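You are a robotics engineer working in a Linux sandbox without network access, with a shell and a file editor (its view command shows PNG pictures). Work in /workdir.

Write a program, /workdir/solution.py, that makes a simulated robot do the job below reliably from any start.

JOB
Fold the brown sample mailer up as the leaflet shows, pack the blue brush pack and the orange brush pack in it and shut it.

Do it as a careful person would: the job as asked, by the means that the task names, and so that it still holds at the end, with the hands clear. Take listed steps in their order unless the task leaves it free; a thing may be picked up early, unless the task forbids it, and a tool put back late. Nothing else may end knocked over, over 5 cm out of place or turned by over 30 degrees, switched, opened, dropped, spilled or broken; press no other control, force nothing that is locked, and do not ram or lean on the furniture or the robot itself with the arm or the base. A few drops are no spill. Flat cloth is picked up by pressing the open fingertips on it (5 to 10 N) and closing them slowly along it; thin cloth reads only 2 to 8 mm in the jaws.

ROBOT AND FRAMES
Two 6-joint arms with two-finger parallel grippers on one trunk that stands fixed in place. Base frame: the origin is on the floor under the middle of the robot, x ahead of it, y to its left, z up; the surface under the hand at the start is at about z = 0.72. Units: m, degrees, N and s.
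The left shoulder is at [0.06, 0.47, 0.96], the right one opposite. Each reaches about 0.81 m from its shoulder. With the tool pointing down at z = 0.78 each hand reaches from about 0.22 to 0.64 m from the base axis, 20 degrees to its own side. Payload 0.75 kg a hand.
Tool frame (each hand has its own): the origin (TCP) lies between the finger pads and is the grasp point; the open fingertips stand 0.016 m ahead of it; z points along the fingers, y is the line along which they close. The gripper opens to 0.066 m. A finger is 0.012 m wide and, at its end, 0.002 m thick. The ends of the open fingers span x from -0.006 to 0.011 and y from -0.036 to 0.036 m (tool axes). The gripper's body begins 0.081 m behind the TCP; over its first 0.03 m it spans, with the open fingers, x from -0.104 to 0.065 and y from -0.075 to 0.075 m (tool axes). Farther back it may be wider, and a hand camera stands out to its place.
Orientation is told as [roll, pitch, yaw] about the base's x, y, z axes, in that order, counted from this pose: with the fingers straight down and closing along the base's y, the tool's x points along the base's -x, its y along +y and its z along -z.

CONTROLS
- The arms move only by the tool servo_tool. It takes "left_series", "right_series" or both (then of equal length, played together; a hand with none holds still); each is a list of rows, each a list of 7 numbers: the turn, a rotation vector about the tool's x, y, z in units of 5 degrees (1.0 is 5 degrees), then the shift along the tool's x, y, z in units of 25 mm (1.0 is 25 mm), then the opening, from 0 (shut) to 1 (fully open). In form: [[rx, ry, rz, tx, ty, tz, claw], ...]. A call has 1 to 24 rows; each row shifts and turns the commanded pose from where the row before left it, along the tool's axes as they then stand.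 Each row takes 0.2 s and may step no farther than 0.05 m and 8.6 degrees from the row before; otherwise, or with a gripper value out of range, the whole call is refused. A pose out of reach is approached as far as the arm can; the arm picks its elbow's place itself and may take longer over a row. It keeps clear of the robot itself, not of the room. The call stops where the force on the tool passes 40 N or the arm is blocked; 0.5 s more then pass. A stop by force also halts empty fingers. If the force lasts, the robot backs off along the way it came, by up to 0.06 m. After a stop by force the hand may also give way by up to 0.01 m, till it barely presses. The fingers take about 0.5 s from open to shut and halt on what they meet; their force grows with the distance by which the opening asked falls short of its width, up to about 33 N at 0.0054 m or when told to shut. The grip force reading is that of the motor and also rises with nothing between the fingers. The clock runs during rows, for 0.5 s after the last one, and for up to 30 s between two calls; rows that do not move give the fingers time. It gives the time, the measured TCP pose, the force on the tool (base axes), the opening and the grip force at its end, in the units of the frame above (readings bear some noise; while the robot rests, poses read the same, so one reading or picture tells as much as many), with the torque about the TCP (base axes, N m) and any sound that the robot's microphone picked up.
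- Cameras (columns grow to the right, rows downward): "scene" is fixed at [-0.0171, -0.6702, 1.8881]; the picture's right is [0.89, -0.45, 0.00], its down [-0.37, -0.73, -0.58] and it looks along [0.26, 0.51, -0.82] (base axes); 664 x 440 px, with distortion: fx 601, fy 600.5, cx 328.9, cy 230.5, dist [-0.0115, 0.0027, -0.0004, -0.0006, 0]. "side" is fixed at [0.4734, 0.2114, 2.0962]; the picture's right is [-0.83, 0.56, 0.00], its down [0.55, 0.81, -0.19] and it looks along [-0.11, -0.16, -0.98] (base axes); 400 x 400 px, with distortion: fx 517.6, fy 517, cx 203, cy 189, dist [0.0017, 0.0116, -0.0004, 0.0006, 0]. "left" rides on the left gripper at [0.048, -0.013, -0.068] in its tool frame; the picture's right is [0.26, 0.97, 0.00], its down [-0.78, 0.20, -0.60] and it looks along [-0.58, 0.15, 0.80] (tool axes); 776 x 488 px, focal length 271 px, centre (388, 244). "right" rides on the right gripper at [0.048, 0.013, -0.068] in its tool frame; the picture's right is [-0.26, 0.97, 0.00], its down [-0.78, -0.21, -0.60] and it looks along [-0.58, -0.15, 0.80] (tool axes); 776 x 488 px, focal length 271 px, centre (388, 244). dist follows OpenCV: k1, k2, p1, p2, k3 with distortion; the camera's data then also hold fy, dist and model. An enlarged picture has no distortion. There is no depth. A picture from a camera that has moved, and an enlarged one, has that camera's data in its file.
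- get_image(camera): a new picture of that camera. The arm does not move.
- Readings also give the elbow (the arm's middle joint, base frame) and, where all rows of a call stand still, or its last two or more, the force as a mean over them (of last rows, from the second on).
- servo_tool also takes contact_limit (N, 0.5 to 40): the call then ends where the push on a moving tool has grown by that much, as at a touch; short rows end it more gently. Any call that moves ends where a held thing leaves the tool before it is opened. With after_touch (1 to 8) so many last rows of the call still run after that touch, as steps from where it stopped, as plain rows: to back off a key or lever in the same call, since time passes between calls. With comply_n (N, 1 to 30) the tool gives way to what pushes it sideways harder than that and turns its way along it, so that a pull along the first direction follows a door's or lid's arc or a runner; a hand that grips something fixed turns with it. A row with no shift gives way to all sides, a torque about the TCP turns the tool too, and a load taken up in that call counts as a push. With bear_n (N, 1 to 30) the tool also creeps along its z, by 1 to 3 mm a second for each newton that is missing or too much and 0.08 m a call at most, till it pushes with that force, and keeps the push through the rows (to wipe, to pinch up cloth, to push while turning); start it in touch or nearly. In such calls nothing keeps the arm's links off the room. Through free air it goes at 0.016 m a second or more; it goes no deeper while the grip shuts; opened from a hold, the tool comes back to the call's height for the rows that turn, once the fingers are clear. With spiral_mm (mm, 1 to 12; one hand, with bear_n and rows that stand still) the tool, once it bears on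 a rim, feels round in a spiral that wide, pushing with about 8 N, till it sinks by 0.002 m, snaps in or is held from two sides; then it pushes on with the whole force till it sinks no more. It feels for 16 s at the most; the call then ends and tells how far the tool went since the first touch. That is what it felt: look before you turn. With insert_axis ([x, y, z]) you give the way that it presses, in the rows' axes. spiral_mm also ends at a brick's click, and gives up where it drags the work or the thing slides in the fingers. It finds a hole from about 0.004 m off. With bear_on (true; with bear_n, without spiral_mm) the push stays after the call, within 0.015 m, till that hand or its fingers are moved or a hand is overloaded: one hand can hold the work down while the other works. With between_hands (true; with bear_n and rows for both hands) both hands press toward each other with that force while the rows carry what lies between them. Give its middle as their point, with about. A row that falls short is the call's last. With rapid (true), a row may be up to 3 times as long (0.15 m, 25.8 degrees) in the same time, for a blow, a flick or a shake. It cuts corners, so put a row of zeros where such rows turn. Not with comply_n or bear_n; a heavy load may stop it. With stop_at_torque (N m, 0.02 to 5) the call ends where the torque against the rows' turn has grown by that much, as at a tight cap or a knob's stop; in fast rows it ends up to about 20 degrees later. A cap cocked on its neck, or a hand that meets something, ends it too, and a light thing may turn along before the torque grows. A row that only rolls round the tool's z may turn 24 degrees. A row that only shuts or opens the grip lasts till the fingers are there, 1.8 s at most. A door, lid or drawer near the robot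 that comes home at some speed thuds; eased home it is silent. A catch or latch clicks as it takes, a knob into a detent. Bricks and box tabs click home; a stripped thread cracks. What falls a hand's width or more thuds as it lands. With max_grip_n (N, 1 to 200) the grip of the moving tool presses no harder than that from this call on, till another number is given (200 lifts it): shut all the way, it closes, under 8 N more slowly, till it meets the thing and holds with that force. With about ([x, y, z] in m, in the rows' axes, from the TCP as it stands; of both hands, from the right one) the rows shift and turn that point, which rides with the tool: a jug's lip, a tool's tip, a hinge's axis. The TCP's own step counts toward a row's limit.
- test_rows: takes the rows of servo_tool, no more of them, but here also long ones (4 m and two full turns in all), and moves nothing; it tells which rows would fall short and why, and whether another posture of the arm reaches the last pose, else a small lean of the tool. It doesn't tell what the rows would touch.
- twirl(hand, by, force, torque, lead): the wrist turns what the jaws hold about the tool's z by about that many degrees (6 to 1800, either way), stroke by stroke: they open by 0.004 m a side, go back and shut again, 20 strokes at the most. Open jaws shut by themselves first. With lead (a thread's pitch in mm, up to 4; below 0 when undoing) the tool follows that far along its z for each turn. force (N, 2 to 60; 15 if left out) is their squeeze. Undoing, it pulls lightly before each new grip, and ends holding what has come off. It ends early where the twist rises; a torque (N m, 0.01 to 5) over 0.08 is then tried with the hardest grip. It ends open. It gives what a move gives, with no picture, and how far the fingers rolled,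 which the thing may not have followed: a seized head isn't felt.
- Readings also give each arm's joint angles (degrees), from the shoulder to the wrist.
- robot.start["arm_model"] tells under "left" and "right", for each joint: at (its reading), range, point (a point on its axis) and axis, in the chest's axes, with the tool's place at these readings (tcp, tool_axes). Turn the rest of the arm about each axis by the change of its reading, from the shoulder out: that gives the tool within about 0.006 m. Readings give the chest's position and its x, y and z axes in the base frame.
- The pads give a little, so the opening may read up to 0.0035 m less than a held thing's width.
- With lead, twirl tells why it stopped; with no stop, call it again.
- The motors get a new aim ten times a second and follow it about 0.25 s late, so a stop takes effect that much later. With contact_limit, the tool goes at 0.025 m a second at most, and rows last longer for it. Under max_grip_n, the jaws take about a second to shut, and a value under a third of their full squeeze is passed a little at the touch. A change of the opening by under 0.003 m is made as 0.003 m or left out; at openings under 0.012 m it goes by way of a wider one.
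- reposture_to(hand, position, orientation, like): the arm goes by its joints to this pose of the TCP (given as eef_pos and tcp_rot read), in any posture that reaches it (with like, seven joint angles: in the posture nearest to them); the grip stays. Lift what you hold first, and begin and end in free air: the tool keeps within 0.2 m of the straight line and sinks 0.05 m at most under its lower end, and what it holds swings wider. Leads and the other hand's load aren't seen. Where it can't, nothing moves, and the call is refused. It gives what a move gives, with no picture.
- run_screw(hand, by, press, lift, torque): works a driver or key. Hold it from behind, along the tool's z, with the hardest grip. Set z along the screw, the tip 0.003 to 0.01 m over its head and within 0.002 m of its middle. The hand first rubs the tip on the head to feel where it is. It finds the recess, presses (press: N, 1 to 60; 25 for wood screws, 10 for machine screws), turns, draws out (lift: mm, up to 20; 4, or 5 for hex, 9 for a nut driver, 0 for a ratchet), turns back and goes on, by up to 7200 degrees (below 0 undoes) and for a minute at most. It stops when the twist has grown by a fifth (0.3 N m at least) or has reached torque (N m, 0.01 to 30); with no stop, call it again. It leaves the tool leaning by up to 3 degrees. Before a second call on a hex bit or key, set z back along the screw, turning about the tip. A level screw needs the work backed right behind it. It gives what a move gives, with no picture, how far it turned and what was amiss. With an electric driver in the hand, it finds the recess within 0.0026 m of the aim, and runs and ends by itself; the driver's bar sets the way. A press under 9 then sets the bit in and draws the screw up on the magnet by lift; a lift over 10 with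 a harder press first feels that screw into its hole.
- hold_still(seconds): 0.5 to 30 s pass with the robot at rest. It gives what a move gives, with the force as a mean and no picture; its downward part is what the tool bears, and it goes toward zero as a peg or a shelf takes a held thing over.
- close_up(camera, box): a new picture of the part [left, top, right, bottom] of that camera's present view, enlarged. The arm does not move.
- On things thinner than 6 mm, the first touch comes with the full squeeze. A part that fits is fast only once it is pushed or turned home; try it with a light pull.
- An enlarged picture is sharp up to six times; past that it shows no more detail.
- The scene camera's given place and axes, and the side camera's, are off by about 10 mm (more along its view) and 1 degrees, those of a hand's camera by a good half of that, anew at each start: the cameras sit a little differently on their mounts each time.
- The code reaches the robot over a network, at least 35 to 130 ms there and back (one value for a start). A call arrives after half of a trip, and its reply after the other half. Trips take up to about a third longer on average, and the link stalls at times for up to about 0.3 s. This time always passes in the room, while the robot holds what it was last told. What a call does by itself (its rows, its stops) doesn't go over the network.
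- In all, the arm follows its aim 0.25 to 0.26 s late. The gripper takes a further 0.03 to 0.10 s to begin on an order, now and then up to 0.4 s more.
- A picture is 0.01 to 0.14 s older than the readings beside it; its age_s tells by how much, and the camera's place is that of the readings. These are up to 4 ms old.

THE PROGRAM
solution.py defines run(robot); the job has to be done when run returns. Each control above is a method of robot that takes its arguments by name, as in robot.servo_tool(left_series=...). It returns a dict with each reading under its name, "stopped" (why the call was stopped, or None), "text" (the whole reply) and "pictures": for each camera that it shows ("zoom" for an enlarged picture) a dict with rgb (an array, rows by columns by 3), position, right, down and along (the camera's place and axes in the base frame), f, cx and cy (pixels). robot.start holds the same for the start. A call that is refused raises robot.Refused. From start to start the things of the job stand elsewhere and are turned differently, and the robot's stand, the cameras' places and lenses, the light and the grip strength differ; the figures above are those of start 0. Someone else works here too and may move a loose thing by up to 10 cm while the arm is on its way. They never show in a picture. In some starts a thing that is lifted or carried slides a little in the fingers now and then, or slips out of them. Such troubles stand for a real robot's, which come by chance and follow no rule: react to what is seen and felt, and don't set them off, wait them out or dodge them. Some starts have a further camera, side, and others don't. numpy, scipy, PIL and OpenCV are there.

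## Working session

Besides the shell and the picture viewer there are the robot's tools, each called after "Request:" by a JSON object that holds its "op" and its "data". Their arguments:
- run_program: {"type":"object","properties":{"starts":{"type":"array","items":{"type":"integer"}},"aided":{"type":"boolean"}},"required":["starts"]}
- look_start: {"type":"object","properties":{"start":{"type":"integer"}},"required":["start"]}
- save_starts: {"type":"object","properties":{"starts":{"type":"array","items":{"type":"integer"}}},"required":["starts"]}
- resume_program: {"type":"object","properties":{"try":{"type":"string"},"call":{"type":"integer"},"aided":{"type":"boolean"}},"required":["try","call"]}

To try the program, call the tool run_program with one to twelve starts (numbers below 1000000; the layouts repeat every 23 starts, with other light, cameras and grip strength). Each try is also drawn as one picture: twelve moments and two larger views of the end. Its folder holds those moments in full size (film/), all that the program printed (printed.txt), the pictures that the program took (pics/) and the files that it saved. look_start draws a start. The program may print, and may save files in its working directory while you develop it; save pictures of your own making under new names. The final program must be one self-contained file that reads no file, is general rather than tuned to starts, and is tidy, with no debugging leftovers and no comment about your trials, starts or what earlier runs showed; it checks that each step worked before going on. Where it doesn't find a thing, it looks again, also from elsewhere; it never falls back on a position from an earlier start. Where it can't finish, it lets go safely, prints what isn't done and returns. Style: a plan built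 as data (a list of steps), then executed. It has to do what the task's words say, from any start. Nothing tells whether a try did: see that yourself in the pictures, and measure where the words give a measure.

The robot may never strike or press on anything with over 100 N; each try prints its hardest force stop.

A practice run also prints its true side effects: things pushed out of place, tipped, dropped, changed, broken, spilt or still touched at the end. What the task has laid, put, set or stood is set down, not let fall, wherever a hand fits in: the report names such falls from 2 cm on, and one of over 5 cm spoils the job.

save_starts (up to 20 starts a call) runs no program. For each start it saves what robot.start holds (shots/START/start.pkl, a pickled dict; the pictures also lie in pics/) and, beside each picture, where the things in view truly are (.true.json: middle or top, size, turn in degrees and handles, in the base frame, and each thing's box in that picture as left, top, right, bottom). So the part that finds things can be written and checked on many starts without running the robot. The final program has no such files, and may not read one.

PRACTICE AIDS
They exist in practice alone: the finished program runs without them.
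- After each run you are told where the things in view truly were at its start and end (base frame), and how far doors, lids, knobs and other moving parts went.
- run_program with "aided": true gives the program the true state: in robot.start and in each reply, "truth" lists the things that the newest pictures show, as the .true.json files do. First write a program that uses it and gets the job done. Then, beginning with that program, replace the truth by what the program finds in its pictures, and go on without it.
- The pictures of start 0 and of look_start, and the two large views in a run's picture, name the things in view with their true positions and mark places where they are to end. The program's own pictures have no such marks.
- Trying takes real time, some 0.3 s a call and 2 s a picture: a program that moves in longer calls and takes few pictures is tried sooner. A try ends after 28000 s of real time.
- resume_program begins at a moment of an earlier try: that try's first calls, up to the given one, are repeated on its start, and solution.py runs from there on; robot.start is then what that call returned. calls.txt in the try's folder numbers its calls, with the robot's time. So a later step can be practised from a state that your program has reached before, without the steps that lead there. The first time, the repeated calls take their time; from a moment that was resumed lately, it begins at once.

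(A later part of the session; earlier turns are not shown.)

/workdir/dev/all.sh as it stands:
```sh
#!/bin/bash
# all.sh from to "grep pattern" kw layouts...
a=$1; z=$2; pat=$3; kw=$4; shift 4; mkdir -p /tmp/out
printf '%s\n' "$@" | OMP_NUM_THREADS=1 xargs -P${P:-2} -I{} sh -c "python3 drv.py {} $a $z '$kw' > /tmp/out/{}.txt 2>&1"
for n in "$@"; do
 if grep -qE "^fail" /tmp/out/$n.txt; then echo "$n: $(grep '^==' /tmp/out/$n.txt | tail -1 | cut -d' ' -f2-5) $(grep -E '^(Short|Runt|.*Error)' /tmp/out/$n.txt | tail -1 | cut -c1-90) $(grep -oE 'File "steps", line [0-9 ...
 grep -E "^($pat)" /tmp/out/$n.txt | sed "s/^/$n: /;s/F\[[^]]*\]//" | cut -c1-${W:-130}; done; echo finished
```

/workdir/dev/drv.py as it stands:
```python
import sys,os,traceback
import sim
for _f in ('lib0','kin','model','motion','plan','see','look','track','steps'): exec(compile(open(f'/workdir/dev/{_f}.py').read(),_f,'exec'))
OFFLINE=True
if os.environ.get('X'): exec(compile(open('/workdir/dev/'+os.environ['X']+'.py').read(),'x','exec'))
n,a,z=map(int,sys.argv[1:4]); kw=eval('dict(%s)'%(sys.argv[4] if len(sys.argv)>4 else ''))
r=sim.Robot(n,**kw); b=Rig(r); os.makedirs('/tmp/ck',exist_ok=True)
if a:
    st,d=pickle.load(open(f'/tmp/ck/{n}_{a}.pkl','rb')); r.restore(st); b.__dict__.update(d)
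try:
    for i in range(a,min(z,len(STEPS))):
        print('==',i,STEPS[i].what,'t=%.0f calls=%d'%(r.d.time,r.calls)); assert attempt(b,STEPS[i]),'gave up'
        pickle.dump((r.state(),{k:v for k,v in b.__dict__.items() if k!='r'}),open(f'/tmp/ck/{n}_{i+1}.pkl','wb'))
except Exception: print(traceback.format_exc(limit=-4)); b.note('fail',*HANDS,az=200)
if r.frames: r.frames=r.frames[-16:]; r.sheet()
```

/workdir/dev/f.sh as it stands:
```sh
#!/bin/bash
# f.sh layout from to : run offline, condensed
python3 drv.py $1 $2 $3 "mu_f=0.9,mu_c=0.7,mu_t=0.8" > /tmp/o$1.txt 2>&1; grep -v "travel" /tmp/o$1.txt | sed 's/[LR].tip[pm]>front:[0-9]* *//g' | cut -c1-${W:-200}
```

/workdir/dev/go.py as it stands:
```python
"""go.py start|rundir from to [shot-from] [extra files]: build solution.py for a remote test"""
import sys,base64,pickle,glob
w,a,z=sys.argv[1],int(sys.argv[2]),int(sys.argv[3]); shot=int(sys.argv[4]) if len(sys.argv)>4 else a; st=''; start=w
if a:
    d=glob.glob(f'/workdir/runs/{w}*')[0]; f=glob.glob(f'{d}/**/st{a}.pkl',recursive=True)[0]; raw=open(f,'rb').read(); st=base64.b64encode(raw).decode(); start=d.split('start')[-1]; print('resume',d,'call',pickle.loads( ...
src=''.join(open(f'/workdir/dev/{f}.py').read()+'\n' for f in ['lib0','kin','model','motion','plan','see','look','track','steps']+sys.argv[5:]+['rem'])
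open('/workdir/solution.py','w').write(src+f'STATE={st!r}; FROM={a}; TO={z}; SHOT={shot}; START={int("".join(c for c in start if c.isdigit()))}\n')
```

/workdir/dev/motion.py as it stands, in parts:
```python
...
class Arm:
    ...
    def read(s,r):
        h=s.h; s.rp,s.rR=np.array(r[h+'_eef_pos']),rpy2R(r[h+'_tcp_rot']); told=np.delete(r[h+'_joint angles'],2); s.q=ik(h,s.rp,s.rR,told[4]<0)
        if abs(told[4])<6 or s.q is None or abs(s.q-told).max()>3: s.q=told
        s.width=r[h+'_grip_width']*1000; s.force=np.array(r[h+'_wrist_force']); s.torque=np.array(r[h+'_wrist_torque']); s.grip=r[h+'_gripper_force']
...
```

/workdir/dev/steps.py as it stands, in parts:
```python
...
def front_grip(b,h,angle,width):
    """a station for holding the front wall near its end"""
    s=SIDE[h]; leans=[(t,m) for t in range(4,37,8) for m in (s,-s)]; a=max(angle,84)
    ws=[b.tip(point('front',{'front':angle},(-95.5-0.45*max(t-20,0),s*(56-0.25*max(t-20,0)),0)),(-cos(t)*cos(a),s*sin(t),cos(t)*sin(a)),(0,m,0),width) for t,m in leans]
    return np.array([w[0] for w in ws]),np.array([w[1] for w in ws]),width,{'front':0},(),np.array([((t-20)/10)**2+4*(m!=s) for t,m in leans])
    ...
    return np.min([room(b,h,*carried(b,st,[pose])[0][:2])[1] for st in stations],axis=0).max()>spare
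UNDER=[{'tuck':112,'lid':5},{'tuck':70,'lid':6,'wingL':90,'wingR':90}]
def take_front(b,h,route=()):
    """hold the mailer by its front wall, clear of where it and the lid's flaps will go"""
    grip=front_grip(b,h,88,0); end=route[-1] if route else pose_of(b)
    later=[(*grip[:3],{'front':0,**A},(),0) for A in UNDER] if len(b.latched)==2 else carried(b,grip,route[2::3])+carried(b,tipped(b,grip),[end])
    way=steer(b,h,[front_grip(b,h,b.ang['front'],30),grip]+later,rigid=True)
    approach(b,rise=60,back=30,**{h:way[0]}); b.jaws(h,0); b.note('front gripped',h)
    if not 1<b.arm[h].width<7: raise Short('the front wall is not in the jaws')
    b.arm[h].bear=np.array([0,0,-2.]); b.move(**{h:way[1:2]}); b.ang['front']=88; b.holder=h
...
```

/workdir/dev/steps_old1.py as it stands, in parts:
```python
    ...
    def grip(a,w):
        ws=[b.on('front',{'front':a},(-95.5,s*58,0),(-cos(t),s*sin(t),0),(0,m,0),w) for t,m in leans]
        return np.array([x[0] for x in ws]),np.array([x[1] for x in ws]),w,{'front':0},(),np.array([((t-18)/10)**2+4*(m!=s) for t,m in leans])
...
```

```bash
cd /workdir/dev; python3 - <<'E'
s=open('steps.py').read()
s=s.replace('''leans=[(t,m) for t in range(4,37,8) for m in (s,-s)]; a=max(angle,84)''','''leans=[(t,m) for t in range(4,37,8) for m in (s,-s)]; a=max(angle,84); Y=26 if b.ang['wing'+h[0].upper()]>45 else 56''')
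s=s.replace("s*(56-0.25*max(t-20,0)),0))","s*(Y-0.25*max(t-20,0)),0))")
s=s.replace("UNDER=[{'tuck':112,'lid':5},{'tuck':70,'lid':6,'wingL':90,'wingR':90}]\n","")
s=s.replace("later=[(*grip[:3],{'front':0,**A},(),0) for A in UNDER] if len(b.latched)==2 else","later=[(*grip[:3],{'front':0,'lid':6,'tuck':112 if b.ang['tuck']<50 else 70},(),0)] if len(b.latched)==2 else")
open('steps.py','w').write(s)
E
./f.sh 2 18 30 | cut -c1-150 | head -24
```

```text
== 18 fold the tuck flap t=539 calls=265
   steer 15 [10, 9, 7] (36,98,86)
front gripped l[-57  52  52] F[ 0 -1  0] w3  |m [ 0 -1] -0 t0 
   steer 33 [53, 30, 29, 27, 26, 23, 15, 6, 25, 25, 35] (74,-89,73) (77,-100,154) (91,-106,164) (83,-105,162)
flap gripped r[ 69 -60 191] F[0 0 0] w3 front=88 lid=1 |m [0 0] -0 t0 R.tipp>tuck:15 R.tipm>tuck:15
flap folded r[ 33 -60 154] F[-1 -1  2] w3 lid=7 tuck=110 |m [1 0] 0 t0 R.tipp>tuck:17 R.tipm>tuck:19
flap done r[  29 -119  208] F[0 0 0] w30 lid=3 tuck=66 |m [1 0] 0 t0 R.tipp>tuck:17 R.tipm>tuck:20
== 19 fold the right wing t=576 calls=282
   steer 2 [41, 41, 41, 44, 43, 42, 43, 42, 38, 19, 43, 43, 43] (74,-89,-99) (74,-91,-78) (74,-90,-86) (74,-89,-99) (74,-89,-99)
wing in r[ 62 -61 120] F[ 0 -4  0] w66 back=87 lid=4 wingR=132 |m [1 1] 1 t0 R.tipm>wingR:8 R.finm>wingR:10
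wing over r[ 57 -46 121] F[ 0 -3  1] w20 back=84 lid=1 tuck=65 wingR=155 |m [2 2] 1 t0 R.tipm>wingR:4 R.tipp>lid:2
wing done r[  52 -148  163] F[0 0 0] w66 wingR=92 |m [1 1] 1 t0 R.tipp>lid:2 R.tipm>wingR:3
== 20 fold the left wing t=594 calls=290
   steer 80 [1, 0, 0] (13,-116,-89)
front gripped r[-56 -26  45] F[1 0 1] w3 front=84 wingR=91 |m [0 0] 0 t0 
   steer 1 [39, 39, 40, 44, 43, 43, 44, 42, 39, 19, 43, 43, 43] (74,89,104) (74,91,83) (74,90,91) (74,89,104) (74,89,104)
wing in l[ 62  60 121] F[0 3 0] w66 front=89 back=87 wingL=131 wingR=88 |m [ 0 -1] -0 t0 R.rail>wingR:0 L.tipp>wingL:3 R.wrist>tuck:1
wing over l[ 57  46 121] F[0 4 0] w20 back=83 wingL=155 |m [ 1 -2] -1 t0 L.tipp>wingL:5 L.tipm>lid:4
wing done l[ 54 148 163] F[0 0 0] w66 wingL=92 |m [ 1 -2] -1 t0 L.tipm>lid:2 L.tipp>wingL:3
== 21 shut the lid t=633 calls=310
   steer 20 [35, 17, 14, 15, 16, 17, 18, 19, 19, 10, 16, 17, 14, 11] (77,64,148) (71,68,143) (61,89,93) (60,112,54) (53,93,85)
vee l[ 55  45 157] F[0 0 1] w56 front=84 lid=3 tuck=64 |m [0 0] 0 t0 R.rail>tuck:0 L.tipm>lid:0 L.tipp>tuck:0
shut6 l[  9  45 133] F[-1  1  2] w45 lid=36 tuck=95 |m [0 0] 0 t0 L.tipm>lid:1 L.tipp>tuck:2
shut8 l[ -9  45 109] F[-2  1  1] w37 lid=61 tuck=107 |m [0 0] -0 t4 L.tipp>tuck:3 L.tipm>lid:1
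```

```bash
cd /workdir/dev; sed -i "s/Y=26 if b.ang/Y=-18 if b.ang/" steps.py; ./f.sh 2 20 21 | cut -c1-150 | head -24; cat ../runs/055_start12/calls.txt | tail -2; ls ../runs/055_start12
```

```text
== 20 fold the left wing t=595 calls=291
   steer 15 [15, 15, 11] (29,-101,-87)
front gripped r[-57  20  49] F[0 0 0] w3 front=84 |m [0 0] 0 t0 
   steer 1 [38, 38, 39, 44, 44, 43, 44, 42, 39, 19, 42, 43, 43] (74,89,106) (74,90,86) (74,90,94) (74,89,106) (74,89,106)
wing in l[ 63  60 121] F[0 3 0] w66 front=88 back=87 wingL=132 |m [0 0] 0 t0 L.tipp>wingL:5 R.wrist>tuck:1
wing over l[ 58  46 121] F[0 4 0] w20 back=83 lid=-0 wingL=156 |m [0 0] -0 t0 L.tipp>wingL:3 L.tipm>lid:1
wing done l[ 55 148 163] F[0 0 0] w66 lid=1 wingL=92 |m [0 0] -0 t0 L.tipm>lid:1 L.tipp>wingL:2
310 686.4 s reposture_to
311 686.5 s get_image
calls.txt
film
film.png
k241.pkl
k243.pkl
k253.pkl
k255.pkl
k267.pkl
k308.pkl
k311.pkl
log.txt
pics
printed.txt
solution.py
st10.pkl
st11.pkl
st12.pkl
st13.pkl
st14.pkl
st15.pkl
st16.pkl
```

```bash
cd /workdir/dev; python3 go.py 0 0 30; python3 -c "import ast;ast.parse(open('/workdir/solution.py').read())"; mkdir -p /tmp/snap; cp *.py all.sh lay.json /tmp/snap/; (nohup nice ./all.sh 0 30 "   Short|   not yet|   pack at|later" "mu_f=0.9,mu_c=0.7,mu_t=0.8" 0 1 3 4 5 6 7 8 9 10 11 13 14 15 16 17 18 19 20 21 > /tmp/all.txt 2>&1 &)
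```

```text
(no output)
```

Request:
{"op": "run_program", "data": {"starts": [23,25,27,29,31,34,40,45], "aided": true}}

```text
start 23: the program ran to its end; ended at 1010 s after 503 calls; force stops 0; side effects: mailer front is still touched; mailer flap is still touched; picture: runs/056_start23/film.png
truly, at the start (base frame, m): brown sample mailer middle [0.334, 0.086, 0.721], turned -62.0 degrees; blue brush pack middle [0.359, -0.284, 0.733], turned 58.0 degrees; brown sample mailer inside top [0.338, 0.088, 0.723], turned -62.0 degrees; orange brush pack middle [0.427, -0.327, 0.733], turned 58.0 degrees; brown sample mailer back wall middle [0.408, 0.125, 0.721], turned to -0.0 degrees (shut 90.0, open 0.0); brown sample mailer lid middle [0.48, 0.163, 0.721], turned to -0.0 degrees (shut 90.0, open 0.0); brown sample mailer left back ear middle [0.354, 0.224, 0.721], turned to 0.0 degrees (shut 90.0, open 0.0); brown sample mailer right back ear middle [0.459, 0.025, 0.721], turned to 0.0 degrees (shut 90.0, open 0.0); brown sample mailer left lid wing middle [0.43, 0.256, 0.721], turned to 0.0 degrees (shut 90.0, open 0.0); brown sample mailer right lid wing middle [0.529, 0.07, 0.721], turned to 0.0 degrees (shut 90.0, open 0.0); brown sample mailer left outer wall middle [0.276, 0.197, 0.721], turned to -0.0 degrees (shut 90.0, open 0.0); brown sample mailer right outer wall middle [0.393, -0.024, 0.721], turned to -0.0 degrees (shut 90.0, open 0.0); brown sample mailer front wall middle [0.261, 0.047, 0.721], turned to 0.0 degrees (shut 90.0, open 0.0); brown sample mailer tuck flap middle [0.548, 0.199, 0.721], turned to -0.0 degrees (shut 90.0, open 0.0); brown sample mailer left wall top middle [0.26, 0.227, 0.721], turned to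 -0.0 degrees (shut 90.0, open 0.0); brown sample mailer right wall top middle [0.409, -0.055, 0.721], turned to -0.0 degrees (shut 90.0, open 0.0)
truly, at the end (base frame, m): brown sample mailer middle [0.343, 0.144, 0.721], turned -93.0 degrees; blue brush pack middle [0.373, 0.142, 0.732], turned 87.0 degrees; brown sample mailer inside top [0.347, 0.144, 0.723], turned -93.0 degrees; orange brush pack middle [0.329, 0.143, 0.732], turned 86.0 degrees; brown sample mailer front wall middle [0.291, 0.147, 0.753], turned to 88.2 degrees (shut 90.0, open 0.0); brown sample mailer left lid wing middle [0.388, 0.237, 0.836], turned to 57.2 degrees (shut 90.0, open 0.0); brown sample mailer left front ear middle [0.318, 0.236, 0.752], turned to 89.4 degrees (shut 90.0, open 0.0); brown sample mailer left wall top middle [0.348, 0.234, 0.785], turned to 79.1 degrees (shut 90.0, open 0.0); brown sample mailer left inner wall middle [0.348, 0.231, 0.755], turned to 100.1 degrees (shut 90.0, open 0.0); brown sample mailer right front ear middle [0.309, 0.056, 0.752], turned to 89.4 degrees (shut 90.0, open 0.0); brown sample mailer left outer wall middle [0.348, 0.238, 0.753], turned to 89.6 degrees (shut 90.0, open 0.0); brown sample mailer right wall top middle [0.339, 0.054, 0.785], turned to 86.3 degrees (shut 90.0, open 0.0); brown sample mailer back wall middle [0.396, 0.142, 0.753], turned to 87.8 degrees (shut 90.0, open 0.0); brown sample mailer right inner wall middle [0.339, 0.058, 0.754], turned to 93.0 degrees (shut 90.0, open 0.0); brown sample mailer right outer wall middle [0.339, 0.051, 0.753], turned to 89.5 degrees (shut 90.0, open 0.0); brown sample mailer lid middle [0.402, 0.141, 0.834], turned to -3.4 degrees (shut 90.0, open 0.0)
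truly, parts that move: brown sample mailer back wall turns from 90 (shut) to 0 (open) degrees: -0 at the start, -0 to 144.8 on the way, 87.8 at the end; brown sample mailer lid turns from 90 (shut) to 0 (open) degrees: -0 at the start, -7 to 4.6 on the way, -3.4 at the end; brown sample mailer left back ear turns from 90 (shut) to 0 (open) degrees: 0 at the start, -23.7 to 159.9 on the way, 89.4 at the end; brown sample mailer right back ear turns from 90 (shut) to 0 (open) degrees: 0 at the start, -23 to 156.1 on the way, 89.4 at the end; brown sample mailer left lid wing turns from 90 (shut) to 0 (open) degrees: 0 at the start, 0 to 97.8 on the way, 57.2 at the end; brown sample mailer right lid wing turns from 90 (shut) to 0 (open) degrees: 0 at the start, 0 to 163.4 on the way, 97 at the end; brown sample mailer left outer wall turns from 90 (shut) to 0 (open) degrees: -0 at the start, -0.3 to 90.6 on the way, 89.6 at the end; brown sample mailer right outer wall turns from 90 (shut) to 0 (open) degrees: -0 at the start, -2.7 to 90.4 on the way, 89.5 at the end

start 25: the program ran to its end; ended at 1006 s after 512 calls; force stops 1, the hardest at 41 N; side effects: blue brush pack was let fall 3 cm into its place; picture: runs/056_start25/film.png
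truly, at the start (base frame, m): brown sample mailer middle [0.348, 0.292, 0.721], turned -112.0 degrees; blue brush pack middle [0.432, -0.065, 0.733], turned -10.0 degrees; brown sample mailer inside top [0.352, 0.291, 0.723], turned -112.0 degrees; orange brush pack middle [0.418, -0.144, 0.733], turned -10.0 degrees; brown sample mailer front wall middle [0.272, 0.323, 0.721], turned to 0.0 degrees (shut 90.0, open 0.0); brown sample mailer left front ear middle [0.315, 0.427, 0.721], turned to -0.0 degrees (shut 90.0, open 0.0); brown sample mailer back wall middle [0.425, 0.261, 0.721], turned to -0.0 degrees (shut 90.0, open 0.0); brown sample mailer left outer wall middle [0.395, 0.408, 0.721], turned to -0.0 degrees (shut 90.0, open 0.0); brown sample mailer right front ear middle [0.231, 0.218, 0.721], turned to -0.0 degrees (shut 90.0, open 0.0); brown sample mailer right outer wall middle [0.302, 0.176, 0.721], turned to -0.0 degrees (shut 90.0, open 0.0); brown sample mailer left wall top middle [0.408, 0.441, 0.721], turned to -0.0 degrees (shut 90.0, open 0.0); brown sample mailer left back ear middle [0.466, 0.366, 0.721], turned to 0.0 degrees (shut 90.0, open 0.0); brown sample mailer right back ear middle [0.382, 0.157, 0.721], turned to 0.0 degrees (shut 90.0, open 0.0); brown sample mailer right wall top middle [0.288, 0.144, 0.721], turned to -0.0 degrees (shut 90.0, open 0.0); brown sample mailer left inner wall middle [0.421, 0.472, 0.721], turned to -0.0 degrees (shut 90.0, open 0.0); brown sample mailer lid middle [0.501, 0.231, 0.721], turned to -0.0 degrees (shut 90.0, open 0.0)
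truly, at the end (base frame, m): brown sample mailer middle [0.35, 0.169, 0.721], turned -83.0 degrees; blue brush pack middle [0.376, 0.159, 0.732], turned 93.0 degrees; brown sample mailer inside top [0.354, 0.169, 0.723], turned -83.0 degrees; orange brush pack middle [0.335, 0.172, 0.732], turned 93.0 degrees; brown sample mailer front wall middle [0.299, 0.163, 0.753], turned to 89.2 degrees (shut 90.0, open 0.0); brown sample mailer tuck flap middle [0.302, 0.163, 0.752], turned to 88.1 degrees (shut 90.0, open 0.0); brown sample mailer lid middle [0.35, 0.169, 0.782], turned to 91.5 degrees (shut 90.0, open 0.0); brown sample mailer right front ear middle [0.331, 0.076, 0.752], turned to 89.5 degrees (shut 90.0, open 0.0); brown sample mailer right wall top middle [0.36, 0.079, 0.785], turned to 82.2 degrees (shut 90.0, open 0.0); brown sample mailer right lid wing middle [0.361, 0.087, 0.759], turned to 89.1 degrees (shut 90.0, open 0.0); brown sample mailer right inner wall middle [0.36, 0.083, 0.755], turned to 97.0 degrees (shut 90.0, open 0.0); brown sample mailer right outer wall middle [0.361, 0.076, 0.753], turned to 89.6 degrees (shut 90.0, open 0.0); brown sample mailer left front ear middle [0.311, 0.255, 0.752], turned to 89.5 degrees (shut 90.0, open 0.0); brown sample mailer left wall top middle [0.34, 0.259, 0.785], turned to 80.9 degrees (shut 90.0, open 0.0); brown sample mailer left lid wing middle [0.342, 0.251, 0.759], turned to 89.3 degrees (shut 90.0, open 0.0); brown sample mailer left inner wall middle [0.34, 0.255, 0.755], turned to 98.4 degrees (shut 90.0, open 0.0)
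truly, parts that move: brown sample mailer front wall turns from 90 (shut) to 0 (open) degrees: 0 at the start, 0 to 128 on the way, 89.2 at the end; brown sample mailer left front ear turns from 90 (shut) to 0 (open) degrees: -0 at the start, -0 to 160.2 on the way, 89.5 at the end; brown sample mailer back wall turns from 90 (shut) to 0 (open) degrees: -0 at the start, -0.1 to 143.6 on the way, 91.2 at the end; brown sample mailer left outer wall turns from 90 (shut) to 0 (open) degrees: -0 at the start, -0.3 to 90.8 on the way, 89.6 at the end; brown sample mailer right front ear turns from 90 (shut) to 0 (open) degrees: -0 at the start, -0 to 161.4 on the way, 89.5 at the end; brown sample mailer right outer wall turns from 90 (shut) to 0 (open) degrees: -0 at the start, -4.2 to 90.4 on the way, 89.6 at the end; brown sample mailer left wall top turns from 90 (shut) to 0 (open) degrees: -0 at the start, -0 to 93.7 on the way, 80.9 at the end; brown sample mailer left back ear turns from 90 (shut) to 0 (open) degrees: 0 at the start, -17.9 to 153.9 on the way, 89.5 at the end

start 27: the program ran to its end; ended at 980 s after 468 calls; force stops 0; side effects: none; picture: runs/056_start27/film.png
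truly, at the start (base frame, m): brown sample mailer middle [0.432, 0.188, 0.721], turned -68.0 degrees; blue brush pack middle [0.53, -0.285, 0.733], turned 123.0 degrees; brown sample mailer inside top [0.436, 0.189, 0.723], turned -68.0 degrees; orange brush pack middle [0.597, -0.241, 0.733], turned 123.0 degrees; brown sample mailer front wall middle [0.355, 0.157, 0.721], turned to 0.0 degrees (shut 90.0, open 0.0); brown sample mailer left front ear middle [0.315, 0.262, 0.721], turned to -0.0 degrees (shut 90.0, open 0.0); brown sample mailer left outer wall middle [0.386, 0.304, 0.721], turned to -0.0 degrees (shut 90.0, open 0.0); brown sample mailer right front ear middle [0.398, 0.053, 0.721], turned to -0.0 degrees (shut 90.0, open 0.0); brown sample mailer back wall middle [0.509, 0.218, 0.721], turned to -0.0 degrees (shut 90.0, open 0.0); brown sample mailer right outer wall middle [0.478, 0.071, 0.721], turned to -0.0 degrees (shut 90.0, open 0.0); brown sample mailer left wall top middle [0.373, 0.336, 0.721], turned to -0.0 degrees (shut 90.0, open 0.0); brown sample mailer left back ear middle [0.466, 0.322, 0.721], turned to 0.0 degrees (shut 90.0, open 0.0); brown sample mailer right wall top middle [0.491, 0.039, 0.721], turned to -0.0 degrees (shut 90.0, open 0.0); brown sample mailer left inner wall middle [0.361, 0.368, 0.721], turned to -0.0 degrees (shut 90.0, open 0.0); brown sample mailer right back ear middle [0.549, 0.113, 0.721], turned to 0.0 degrees (shut 90.0, open 0.0); brown sample mailer right inner wall middle [0.504, 0.007, 0.721], turned to -0.0 degrees (shut 90.0, open 0.0)
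truly, at the end (base frame, m): brown sample mailer middle [0.337, 0.159, 0.721], turned -98.0 degrees; blue brush pack middle [0.359, 0.152, 0.732], turned -104.0 degrees; brown sample mailer inside top [0.341, 0.159, 0.723], turned -98.0 degrees; orange brush pack middle [0.316, 0.162, 0.732], turned -105.0 degrees; brown sample mailer lid middle [0.337, 0.159, 0.782], turned to 91.4 degrees (shut 90.0, open 0.0); brown sample mailer tuck flap middle [0.288, 0.167, 0.752], turned to 88.1 degrees (shut 90.0, open 0.0); brown sample mailer front wall middle [0.285, 0.167, 0.753], turned to 89.2 degrees (shut 90.0, open 0.0); brown sample mailer right wall top middle [0.323, 0.07, 0.785], turned to 81.6 degrees (shut 90.0, open 0.0); brown sample mailer right lid wing middle [0.326, 0.078, 0.759], turned to 89.1 degrees (shut 90.0, open 0.0); brown sample mailer back wall middle [0.387, 0.152, 0.753], turned to 91.2 degrees (shut 90.0, open 0.0); brown sample mailer right inner wall middle [0.324, 0.074, 0.755], turned to 97.7 degrees (shut 90.0, open 0.0); brown sample mailer right outer wall middle [0.323, 0.067, 0.753], turned to 89.6 degrees (shut 90.0, open 0.0); brown sample mailer left wall top middle [0.35, 0.249, 0.785], turned to 79.9 degrees (shut 90.0, open 0.0); brown sample mailer right back ear middle [0.351, 0.066, 0.751], turned to 89.5 degrees (shut 90.0, open 0.0); brown sample mailer left lid wing middle [0.35, 0.24, 0.759], turned to 90.4 degrees (shut 90.0, open 0.0); brown sample mailer left inner wall middle [0.349, 0.245, 0.755], turned to 99.3 degrees (shut 90.0, open 0.0)
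truly, parts that move: brown sample mailer front wall turns from 90 (shut) to 0 (open) degrees: 0 at the start, 0 to 128.7 on the way, 89.2 at the end; brown sample mailer left front ear turns from 90 (shut) to 0 (open) degrees: -0 at the start, -1.3 to 157.8 on the way, 89.5 at the end; brown sample mailer left outer wall turns from 90 (shut) to 0 (open) degrees: -0 at the start, -1.1 to 90.6 on the way, 89.6 at the end; brown sample mailer right front ear turns from 90 (shut) to 0 (open) degrees: -0 at the start, -1.2 to 157.2 on the way, 89.5 at the end; brown sample mailer back wall turns from 90 (shut) to 0 (open) degrees: -0 at the start, -0 to 144.5 on the way, 91.2 at the end; brown sample mailer right outer wall turns from 90 (shut) to 0 (open) degrees: -0 at the start, -2.6 to 90.4 on the way, 89.6 at the end; brown sample mailer left wall top turns from 90 (shut) to 0 (open) degrees: -0 at the start, -0.1 to 94.6 on the way, 79.9 at the end; brown sample mailer left back ear turns from 90 (shut) to 0 (open) degrees: 0 at the start, -23 to 159.6 on the way, 89.5 at the end

start 29: the program ran to its end; ended at 783 s after 372 calls; force stops 1, the hardest at 40 N; side effects: none; picture: runs/056_start29/film.png
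truly, at the start (base frame, m): brown sample mailer middle [0.352, 0.166, 0.721], turned -126.0 degrees; blue brush pack middle [0.414, -0.196, 0.733], turned -71.0 degrees; brown sample mailer inside top [0.356, 0.164, 0.723], turned -126.0 degrees; orange brush pack middle [0.338, -0.221, 0.733], turned -71.0 degrees; brown sample mailer back wall middle [0.419, 0.117, 0.721], turned to -0.0 degrees (shut 90.0, open 0.0); brown sample mailer left back ear middle [0.485, 0.209, 0.721], turned to 0.0 degrees (shut 90.0, open 0.0); brown sample mailer front wall middle [0.285, 0.215, 0.721], turned to 0.0 degrees (shut 90.0, open 0.0); brown sample mailer left outer wall middle [0.426, 0.267, 0.721], turned to -0.0 degrees (shut 90.0, open 0.0); black sample tray middle [0.376, -0.209, 0.724], turned -161.0 degrees; brown sample mailer lid middle [0.485, 0.069, 0.721], turned to -0.0 degrees (shut 90.0, open 0.0); brown sample mailer right back ear middle [0.352, 0.027, 0.721], turned to 0.0 degrees (shut 90.0, open 0.0); brown sample mailer left front ear middle [0.353, 0.305, 0.721], turned to -0.0 degrees (shut 90.0, open 0.0); brown sample mailer right outer wall middle [0.279, 0.065, 0.721], turned to -0.0 degrees (shut 90.0, open 0.0); brown sample mailer left wall top middle [0.447, 0.295, 0.721], turned to -0.0 degrees (shut 90.0, open 0.0); brown sample mailer left lid wing middle [0.547, 0.154, 0.721], turned to 0.0 degrees (shut 90.0, open 0.0); brown sample mailer right front ear middle [0.22, 0.123, 0.721], turned to -0.0 degrees (shut 90.0, open 0.0)
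truly, at the end (base frame, m): brown sample mailer middle [0.348, 0.133, 0.721], turned -89.0 degrees; blue brush pack middle [0.414, -0.196, 0.733], turned -71.0 degrees; brown sample mailer inside top [0.352, 0.133, 0.723], turned -89.0 degrees; orange brush pack middle [0.338, -0.221, 0.733], turned -71.0 degrees; brown sample mailer left inner wall middle [0.346, 0.247, 0.799], turned to 69.7 degrees (shut 90.0, open 0.0); brown sample mailer left wall top middle [0.345, 0.267, 0.774], turned to 13.9 degrees (shut 90.0, open 0.0); brown sample mailer left lid wing middle [0.425, 0.24, 0.831], turned to -1.3 degrees (shut 90.0, open 0.0); brown sample mailer left outer wall middle [0.346, 0.246, 0.746], turned to 51.1 degrees (shut 90.0, open 0.0); brown sample mailer left front ear middle [0.308, 0.221, 0.757], turned to 92.2 degrees (shut 90.0, open 0.0); brown sample mailer left back ear middle [0.383, 0.224, 0.756], turned to 89.5 degrees (shut 90.0, open 0.0); brown sample mailer lid middle [0.427, 0.135, 0.831], turned to -0.7 degrees (shut 90.0, open 0.0); brown sample mailer tuck flap middle [0.447, 0.135, 0.906], turned to -0.0 degrees (shut 90.0, open 0.0); brown sample mailer front wall middle [0.288, 0.131, 0.751], turned to 72.8 degrees (shut 90.0, open 0.0); brown sample mailer back wall middle [0.407, 0.134, 0.752], turned to 76.3 degrees (shut 90.0, open 0.0); brown sample mailer right front ear middle [0.312, 0.041, 0.757], turned to 88.5 degrees (shut 90.0, open 0.0); brown sample mailer right back ear middle [0.387, 0.044, 0.756], turned to 89.9 degrees (shut 90.0, open 0.0)
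truly, parts that move: brown sample mailer back wall turns from 90 (shut) to 0 (open) degrees: -0 at the start, -0 to 138.7 on the way, 76.3 at the end; brown sample mailer left back ear turns from 90 (shut) to 0 (open) degrees: 0 at the start, -6.1 to 154.3 on the way, 89.5 at the end; brown sample mailer front wall turns from 90 (shut) to 0 (open) degrees: 0 at the start, 0 to 128 on the way, 72.8 at the end; brown sample mailer left outer wall turns from 90 (shut) to 0 (open) degrees: -0 at the start, -1.1 to 90.6 on the way, 51.1 at the end; brown sample mailer lid turns from 90 (shut) to 0 (open) degrees: -0 at the start, -1.3 to 4.8 on the way, -0.7 at the end; brown sample mailer right back ear turns from 90 (shut) to 0 (open) degrees: 0 at the start, -5.9 to 155.1 on the way, 89.9 at the end; brown sample mailer left front ear turns from 90 (shut) to 0 (open) degrees: -0 at the start, -0 to 158.8 on the way, 92.2 at the end; brown sample mailer right outer wall turns from 90 (shut) to 0 (open) degrees: -0 at the start, -2 to 3.3 on the way, 0.3 at the end

start 31: the program ran to its end; ended at 1097 s after 564 calls; force stops 2, the hardest at 40 N; side effects: blue brush pack was let fall 2 cm into its place; picture: runs/056_start31/film.png
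truly, at the start (base frame, m): brown sample mailer middle [0.464, 0.268, 0.721], turned -73.0 degrees; blue brush pack middle [0.56, -0.065, 0.733], turned -92.0 degrees; brown sample mailer inside top [0.468, 0.269, 0.723], turned -73.0 degrees; orange brush pack middle [0.48, -0.063, 0.733], turned -92.0 degrees; brown sample mailer right front ear middle [0.419, 0.136, 0.721], turned to -0.0 degrees (shut 90.0, open 0.0); black sample tray middle [0.52, -0.064, 0.724], turned 178.0 degrees; brown sample mailer front wall middle [0.385, 0.244, 0.721], turned to 0.0 degrees (shut 90.0, open 0.0); brown sample mailer right inner wall middle [0.52, 0.082, 0.721], turned to -0.0 degrees (shut 90.0, open 0.0); brown sample mailer right wall top middle [0.51, 0.115, 0.721], turned to -0.0 degrees (shut 90.0, open 0.0); brown sample mailer right outer wall middle [0.5, 0.148, 0.721], turned to -0.0 degrees (shut 90.0, open 0.0); brown sample mailer left front ear middle [0.353, 0.352, 0.721], turned to -0.0 degrees (shut 90.0, open 0.0); brown sample mailer left outer wall middle [0.428, 0.387, 0.721], turned to -0.0 degrees (shut 90.0, open 0.0); brown sample mailer back wall middle [0.544, 0.292, 0.721], turned to -0.0 degrees (shut 90.0, open 0.0); brown sample mailer left wall top middle [0.418, 0.421, 0.721], turned to -0.0 degrees (shut 90.0, open 0.0); brown sample mailer left back ear middle [0.51, 0.399, 0.721], turned to 0.0 degrees (shut 90.0, open 0.0); brown sample mailer left inner wall middle [0.408, 0.453, 0.721], turned to -0.0 degrees (shut 90.0, open 0.0)
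truly, at the end (base frame, m): brown sample mailer middle [0.508, -0.204, 0.778], turned -131.0 degrees; blue brush pack middle [0.529, -0.241, 0.736], turned -132.0 degrees; brown sample mailer inside top [0.51, -0.205, 0.774], turned -131.0 degrees; orange brush pack middle [0.574, -0.262, 0.736], turned -132.0 degrees; brown sample mailer left front ear middle [0.59, -0.157, 0.811], turned to 89.5 degrees (shut 90.0, open 0.0); brown sample mailer left outer wall middle [0.594, -0.154, 0.782], turned to 89.6 degrees (shut 90.0, open 0.0); brown sample mailer left inner wall middle [0.59, -0.161, 0.782], turned to 99.5 degrees (shut 90.0, open 0.0); black sample tray middle [0.52, -0.064, 0.724], turned 178.0 degrees; brown sample mailer front wall middle [0.531, -0.226, 0.83], turned to 89.8 degrees (shut 90.0, open 0.0); brown sample mailer left back ear middle [0.591, -0.155, 0.753], turned to 89.5 degrees (shut 90.0, open 0.0); brown sample mailer left wall top middle [0.616, -0.178, 0.782], turned to 79.8 degrees (shut 90.0, open 0.0); brown sample mailer back wall middle [0.533, -0.222, 0.726], turned to 89.5 degrees (shut 90.0, open 0.0); brown sample mailer left lid wing middle [0.647, -0.216, 0.752], turned to 92.7 degrees (shut 90.0, open 0.0); brown sample mailer right front ear middle [0.471, -0.293, 0.803], turned to 89.5 degrees (shut 90.0, open 0.0); brown sample mailer right inner wall middle [0.477, -0.29, 0.774], turned to 94.7 degrees (shut 90.0, open 0.0); brown sample mailer right outer wall middle [0.471, -0.295, 0.774], turned to 89.6 degrees (shut 90.0, open 0.0)
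truly, parts that move: brown sample mailer right front ear turns from 90 (shut) to 0 (open) degrees: -0 at the start, -0 to 164.1 on the way, 89.5 at the end; brown sample mailer front wall turns from 90 (shut) to 0 (open) degrees: 0 at the start, 0 to 126.4 on the way, 89.8 at the end; brown sample mailer right inner wall turns from 90 (shut) to 0 (open) degrees: -0 at the start, -0.3 to 110.5 on the way, 94.7 at the end; brown sample mailer right wall top turns from 90 (shut) to 0 (open) degrees: -0 at the start, -0.4 to 99 on the way, 84.7 at the end; brown sample mailer right outer wall turns from 90 (shut) to 0 (open) degrees: -0 at the start, -3.2 to 90.5 on the way, 89.6 at the end; brown sample mailer left front ear turns from 90 (shut) to 0 (open) degrees: -0 at the start, -0 to 162.8 on the way, 89.5 at the end; brown sample mailer left outer wall turns from 90 (shut) to 0 (open) degrees: -0 at the start, -0.7 to 90.6 on the way, 89.6 at the end; brown sample mailer back wall turns from 90 (shut) to 0 (open) degrees: -0 at the start, -0 to 143.5 on the way, 89.5 at the end

start 34: the program ran to its end; ended at 963 s after 492 calls; force stops 0; side effects: mailer front is still touched; mailer flap is still touched; picture: runs/056_start34/film.png
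truly, at the start (base frame, m): brown sample mailer middle [0.322, 0.207, 0.721], turned -103.0 degrees; blue brush pack middle [0.394, -0.184, 0.733], turned 171.0 degrees; brown sample mailer inside top [0.326, 0.206, 0.723], turned -103.0 degrees; orange brush pack middle [0.406, -0.105, 0.733], turned 171.0 degrees; brown sample mailer right inner wall middle [0.277, 0.018, 0.721], turned to -0.0 degrees (shut 90.0, open 0.0); brown sample mailer right wall top middle [0.285, 0.051, 0.721], turned to -0.0 degrees (shut 90.0, open 0.0); brown sample mailer left back ear middle [0.427, 0.297, 0.721], turned to 0.0 degrees (shut 90.0, open 0.0); black sample tray middle [0.4, -0.145, 0.724], turned 81.0 degrees; brown sample mailer right outer wall middle [0.293, 0.085, 0.721], turned to -0.0 degrees (shut 90.0, open 0.0); brown sample mailer left outer wall middle [0.351, 0.328, 0.721], turned to -0.0 degrees (shut 90.0, open 0.0); brown sample mailer left wall top middle [0.359, 0.362, 0.721], turned to -0.0 degrees (shut 90.0, open 0.0); brown sample mailer left lid wing middle [0.506, 0.271, 0.721], turned to 0.0 degrees (shut 90.0, open 0.0); brown sample mailer left inner wall middle [0.367, 0.395, 0.721], turned to -0.0 degrees (shut 90.0, open 0.0); brown sample mailer right back ear middle [0.375, 0.078, 0.721], turned to 0.0 degrees (shut 90.0, open 0.0); brown sample mailer back wall middle [0.403, 0.187, 0.721], turned to -0.0 degrees (shut 90.0, open 0.0); brown sample mailer right front ear middle [0.216, 0.116, 0.721], turned to -0.0 degrees (shut 90.0, open 0.0)
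truly, at the end (base frame, m): brown sample mailer middle [0.34, 0.142, 0.723], turned -93.0 degrees; blue brush pack middle [0.367, 0.137, 0.734], turned -94.0 degrees; brown sample mailer inside top [0.344, 0.142, 0.725], turned -93.0 degrees; orange brush pack middle [0.327, 0.141, 0.734], turned -94.0 degrees; brown sample mailer front wall middle [0.287, 0.145, 0.754], turned to 88.2 degrees (shut 90.0, open 0.0); brown sample mailer left front ear middle [0.315, 0.233, 0.756], turned to 89.4 degrees (shut 90.0, open 0.0); brown sample mailer left lid wing middle [0.389, 0.232, 0.84], turned to 56.9 degrees (shut 90.0, open 0.0); brown sample mailer left wall top middle [0.345, 0.231, 0.788], turned to 78.6 degrees (shut 90.0, open 0.0); brown sample mailer left inner wall middle [0.344, 0.228, 0.758], turned to 100.6 degrees (shut 90.0, open 0.0); brown sample mailer tuck flap middle [0.386, 0.137, 0.872], turned to 124.8 degrees (shut 90.0, open 0.0); brown sample mailer left outer wall middle [0.345, 0.235, 0.757], turned to 89.6 degrees (shut 90.0, open 0.0); brown sample mailer right front ear middle [0.305, 0.054, 0.752], turned to 89.4 degrees (shut 90.0, open 0.0); brown sample mailer back wall middle [0.393, 0.139, 0.755], turned to 87.2 degrees (shut 90.0, open 0.0); brown sample mailer left back ear middle [0.375, 0.23, 0.756], turned to 89.4 degrees (shut 90.0, open 0.0); brown sample mailer right inner wall middle [0.335, 0.056, 0.755], turned to 97.0 degrees (shut 90.0, open 0.0); brown sample mailer right wall top middle [0.335, 0.051, 0.785], turned to 82.3 degrees (shut 90.0, open 0.0)
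truly, parts that move: brown sample mailer right inner wall turns from 90 (shut) to 0 (open) degrees: -0 at the start, -0 to 111.2 on the way, 97 at the end; brown sample mailer right wall top turns from 90 (shut) to 0 (open) degrees: -0 at the start, -0.3 to 99.3 on the way, 82.3 at the end; brown sample mailer left back ear turns from 90 (shut) to 0 (open) degrees: 0 at the start, -18 to 151.9 on the way, 89.4 at the end; brown sample mailer right outer wall turns from 90 (shut) to 0 (open) degrees: -0 at the start, -1.8 to 90.4 on the way, 89.6 at the end; brown sample mailer left outer wall turns from 90 (shut) to 0 (open) degrees: -0 at the start, -0.9 to 90.7 on the way, 89.6 at the end; brown sample mailer left wall top turns from 90 (shut) to 0 (open) degrees: -0 at the start, -0.1 to 91.4 on the way, 78.6 at the end; brown sample mailer left lid wing turns from 90 (shut) to 0 (open) degrees: 0 at the start, 0 to 97.7 on the way, 56.9 at the end; brown sample mailer left inner wall turns from 90 (shut) to 0 (open) degrees: -0 at the start, -0.1 to 112.2 on the way, 100.6 at the end

start 40: the program ran to its end; ended at 125 s after 117 calls; force stops 0; side effects: none; picture: runs/056_start40/film.png
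truly, at the start (base frame, m): brown sample mailer middle [0.442, 0.205, 0.721], turned -72.0 degrees; blue brush pack middle [0.534, -0.186, 0.733], turned 120.0 degrees; brown sample mailer inside top [0.446, 0.207, 0.723], turned -72.0 degrees; orange brush pack middle [0.603, -0.146, 0.733], turned 120.0 degrees; brown sample mailer front wall middle [0.363, 0.18, 0.721], turned to 0.0 degrees (shut 90.0, open 0.0); brown sample mailer left outer wall middle [0.403, 0.324, 0.721], turned to -0.0 degrees (shut 90.0, open 0.0); brown sample mailer left front ear middle [0.329, 0.287, 0.721], turned to -0.0 degrees (shut 90.0, open 0.0); brown sample mailer back wall middle [0.521, 0.231, 0.721], turned to -0.0 degrees (shut 90.0, open 0.0); brown sample mailer left wall top middle [0.392, 0.357, 0.721], turned to -0.0 degrees (shut 90.0, open 0.0); brown sample mailer left back ear middle [0.484, 0.338, 0.721], turned to 0.0 degrees (shut 90.0, open 0.0); brown sample mailer left inner wall middle [0.381, 0.39, 0.721], turned to -0.0 degrees (shut 90.0, open 0.0); brown sample mailer right front ear middle [0.399, 0.073, 0.721], turned to -0.0 degrees (shut 90.0, open 0.0); brown sample mailer right outer wall middle [0.481, 0.087, 0.721], turned to -0.0 degrees (shut 90.0, open 0.0); brown sample mailer right back ear middle [0.554, 0.124, 0.721], turned to 0.0 degrees (shut 90.0, open 0.0); brown sample mailer lid middle [0.598, 0.257, 0.721], turned to -0.0 degrees (shut 90.0, open 0.0); brown sample mailer left lid wing middle [0.565, 0.357, 0.721], turned to 0.0 degrees (shut 90.0, open 0.0)
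truly, at the end (base frame, m): brown sample mailer middle [0.442, 0.205, 0.721], turned -72.0 degrees; blue brush pack middle [0.534, -0.186, 0.733], turned 120.0 degrees; brown sample mailer inside top [0.446, 0.207, 0.723], turned -72.0 degrees; orange brush pack middle [0.603, -0.146, 0.733], turned 120.0 degrees; brown sample mailer back wall middle [0.521, 0.231, 0.721], turned to -0.0 degrees (shut 90.0, open 0.0); brown sample mailer left outer wall middle [0.403, 0.324, 0.721], turned to -0.0 degrees (shut 90.0, open 0.0); brown sample mailer left back ear middle [0.484, 0.338, 0.721], turned to 0.0 degrees (shut 90.0, open 0.0); brown sample mailer left wall top middle [0.392, 0.357, 0.721], turned to -0.0 degrees (shut 90.0, open 0.0); brown sample mailer front wall middle [0.363, 0.18, 0.721], turned to 0.0 degrees (shut 90.0, open 0.0); brown sample mailer left front ear middle [0.329, 0.287, 0.721], turned to -0.0 degrees (shut 90.0, open 0.0); brown sample mailer left inner wall middle [0.381, 0.39, 0.721], turned to -0.0 degrees (shut 90.0, open 0.0); brown sample mailer lid middle [0.598, 0.257, 0.721], turned to -0.0 degrees (shut 90.0, open 0.0); brown sample mailer left lid wing middle [0.565, 0.357, 0.721], turned to 0.0 degrees (shut 90.0, open 0.0); brown sample mailer right back ear middle [0.554, 0.124, 0.721], turned to 0.0 degrees (shut 90.0, open 0.0); brown sample mailer right outer wall middle [0.481, 0.087, 0.721], turned to -0.0 degrees (shut 90.0, open 0.0); brown sample mailer right front ear middle [0.399, 0.073, 0.721], turned to -0.0 degrees (shut 90.0, open 0.0)
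truly, parts that move: brown sample mailer front wall turns from 90 (shut) to 0 (open) degrees: 0 at the start, 0 to 0 on the way, 0 at the end; brown sample mailer left outer wall turns from 90 (shut) to 0 (open) degrees: -0 at the start, -0 to -0 on the way, -0 at the end; brown sample mailer left front ear turns from 90 (shut) to 0 (open) degrees: -0 at the start, -0 to -0 on the way, -0 at the end; brown sample mailer back wall turns from 90 (shut) to 0 (open) degrees: -0 at the start, -0 to -0 on the way, -0 at the end; brown sample mailer left wall top turns from 90 (shut) to 0 (open) degrees: -0 at the start, -0 to -0 on the way, -0 at the end; brown sample mailer left back ear turns from 90 (shut) to 0 (open) degrees: 0 at the start, 0 to 0 on the way, 0 at the end; brown sample mailer left inner wall turns from 90 (shut) to 0 (open) degrees: -0 at the start, -0 to -0 on the way, -0 at the end; brown sample mailer right front ear turns from 90 (shut) to 0 (open) degrees: -0 at the start, -0 to -0 on the way, -0 at the end

start 45: the program ran to its end; ended at 1044 s after 537 calls; force stops 1, the hardest at 40 N; side effects: mailer front is still touched; mailer flap is still touched; picture: runs/056_start45/film.png
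truly, at the start (base frame, m): brown sample mailer middle [0.376, 0.265, 0.721], turned -95.0 degrees; blue brush pack middle [0.438, -0.039, 0.733], turned -12.0 degrees; brown sample mailer inside top [0.38, 0.265, 0.723], turned -95.0 degrees; orange brush pack middle [0.422, -0.117, 0.733], turned -12.0 degrees; brown sample mailer right inner wall middle [0.36, 0.072, 0.721], turned to -0.0 degrees (shut 90.0, open 0.0); black sample tray middle [0.43, -0.078, 0.724], turned -102.0 degrees; brown sample mailer right wall top middle [0.362, 0.106, 0.721], turned to -0.0 degrees (shut 90.0, open 0.0); brown sample mailer left outer wall middle [0.386, 0.39, 0.721], turned to -0.0 degrees (shut 90.0, open 0.0); brown sample mailer left front ear middle [0.304, 0.384, 0.721], turned to -0.0 degrees (shut 90.0, open 0.0); brown sample mailer front wall middle [0.293, 0.272, 0.721], turned to 0.0 degrees (shut 90.0, open 0.0); brown sample mailer right outer wall middle [0.365, 0.141, 0.721], turned to -0.0 degrees (shut 90.0, open 0.0); brown sample mailer left wall top middle [0.389, 0.425, 0.721], turned to -0.0 degrees (shut 90.0, open 0.0); brown sample mailer left back ear middle [0.466, 0.371, 0.721], turned to 0.0 degrees (shut 90.0, open 0.0); brown sample mailer back wall middle [0.459, 0.259, 0.721], turned to -0.0 degrees (shut 90.0, open 0.0); brown sample mailer right back ear middle [0.448, 0.147, 0.721], turned to 0.0 degrees (shut 90.0, open 0.0); brown sample mailer right front ear middle [0.285, 0.16, 0.721], turned to -0.0 degrees (shut 90.0, open 0.0)
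truly, at the end (base frame, m): brown sample mailer middle [0.348, 0.132, 0.723], turned -93.0 degrees; blue brush pack middle [0.377, 0.127, 0.733], turned 85.0 degrees; brown sample mailer inside top [0.352, 0.132, 0.724], turned -93.0 degrees; orange brush pack middle [0.338, 0.135, 0.733], turned 86.0 degrees; brown sample mailer front wall middle [0.296, 0.135, 0.755], turned to 88.2 degrees (shut 90.0, open 0.0); brown sample mailer left front ear middle [0.324, 0.224, 0.754], turned to 89.4 degrees (shut 90.0, open 0.0); brown sample mailer left wall top middle [0.354, 0.222, 0.786], turned to 79.9 degrees (shut 90.0, open 0.0); brown sample mailer left inner wall middle [0.354, 0.219, 0.756], turned to 99.4 degrees (shut 90.0, open 0.0); brown sample mailer left outer wall middle [0.354, 0.226, 0.754], turned to 89.6 degrees (shut 90.0, open 0.0); brown sample mailer left lid wing middle [0.401, 0.224, 0.837], turned to 56.6 degrees (shut 90.0, open 0.0); brown sample mailer left back ear middle [0.384, 0.221, 0.753], turned to 89.4 degrees (shut 90.0, open 0.0); brown sample mailer back wall middle [0.402, 0.129, 0.753], turned to 87.0 degrees (shut 90.0, open 0.0); brown sample mailer right front ear middle [0.314, 0.044, 0.754], turned to 89.4 degrees (shut 90.0, open 0.0); brown sample mailer right inner wall middle [0.344, 0.046, 0.756], turned to 97.1 degrees (shut 90.0, open 0.0); brown sample mailer right wall top middle [0.344, 0.042, 0.786], turned to 82.2 degrees (shut 90.0, open 0.0); brown sample mailer lid middle [0.414, 0.128, 0.833], turned to -7.4 degrees (shut 90.0, open 0.0)
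truly, parts that move: brown sample mailer right inner wall turns from 90 (shut) to 0 (open) degrees: -0 at the start, -0 to 110.9 on the way, 97.1 at the end; brown sample mailer right wall top turns from 90 (shut) to 0 (open) degrees: -0 at the start, -0.4 to 99.2 on the way, 82.2 at the end; brown sample mailer left outer wall turns from 90 (shut) to 0 (open) degrees: -0 at the start, -0.4 to 91 on the way, 89.6 at the end; brown sample mailer left front ear turns from 90 (shut) to 0 (open) degrees: -0 at the start, -0.5 to 160.5 on the way, 89.4 at the end; brown sample mailer front wall turns from 90 (shut) to 0 (open) degrees: 0 at the start, 0 to 124.6 on the way, 88.2 at the end; brown sample mailer right outer wall turns from 90 (shut) to 0 (open) degrees: -0 at the start, -3.7 to 90.4 on the way, 89.6 at the end; brown sample mailer left wall top turns from 90 (shut) to 0 (open) degrees: -0 at the start, -0.1 to 91.4 on the way, 79.9 at the end; brown sample mailer left back ear turns from 90 (shut) to 0 (open) degrees: 0 at the start, -18.4 to 155.9 on the way, 89.4 at the end
```

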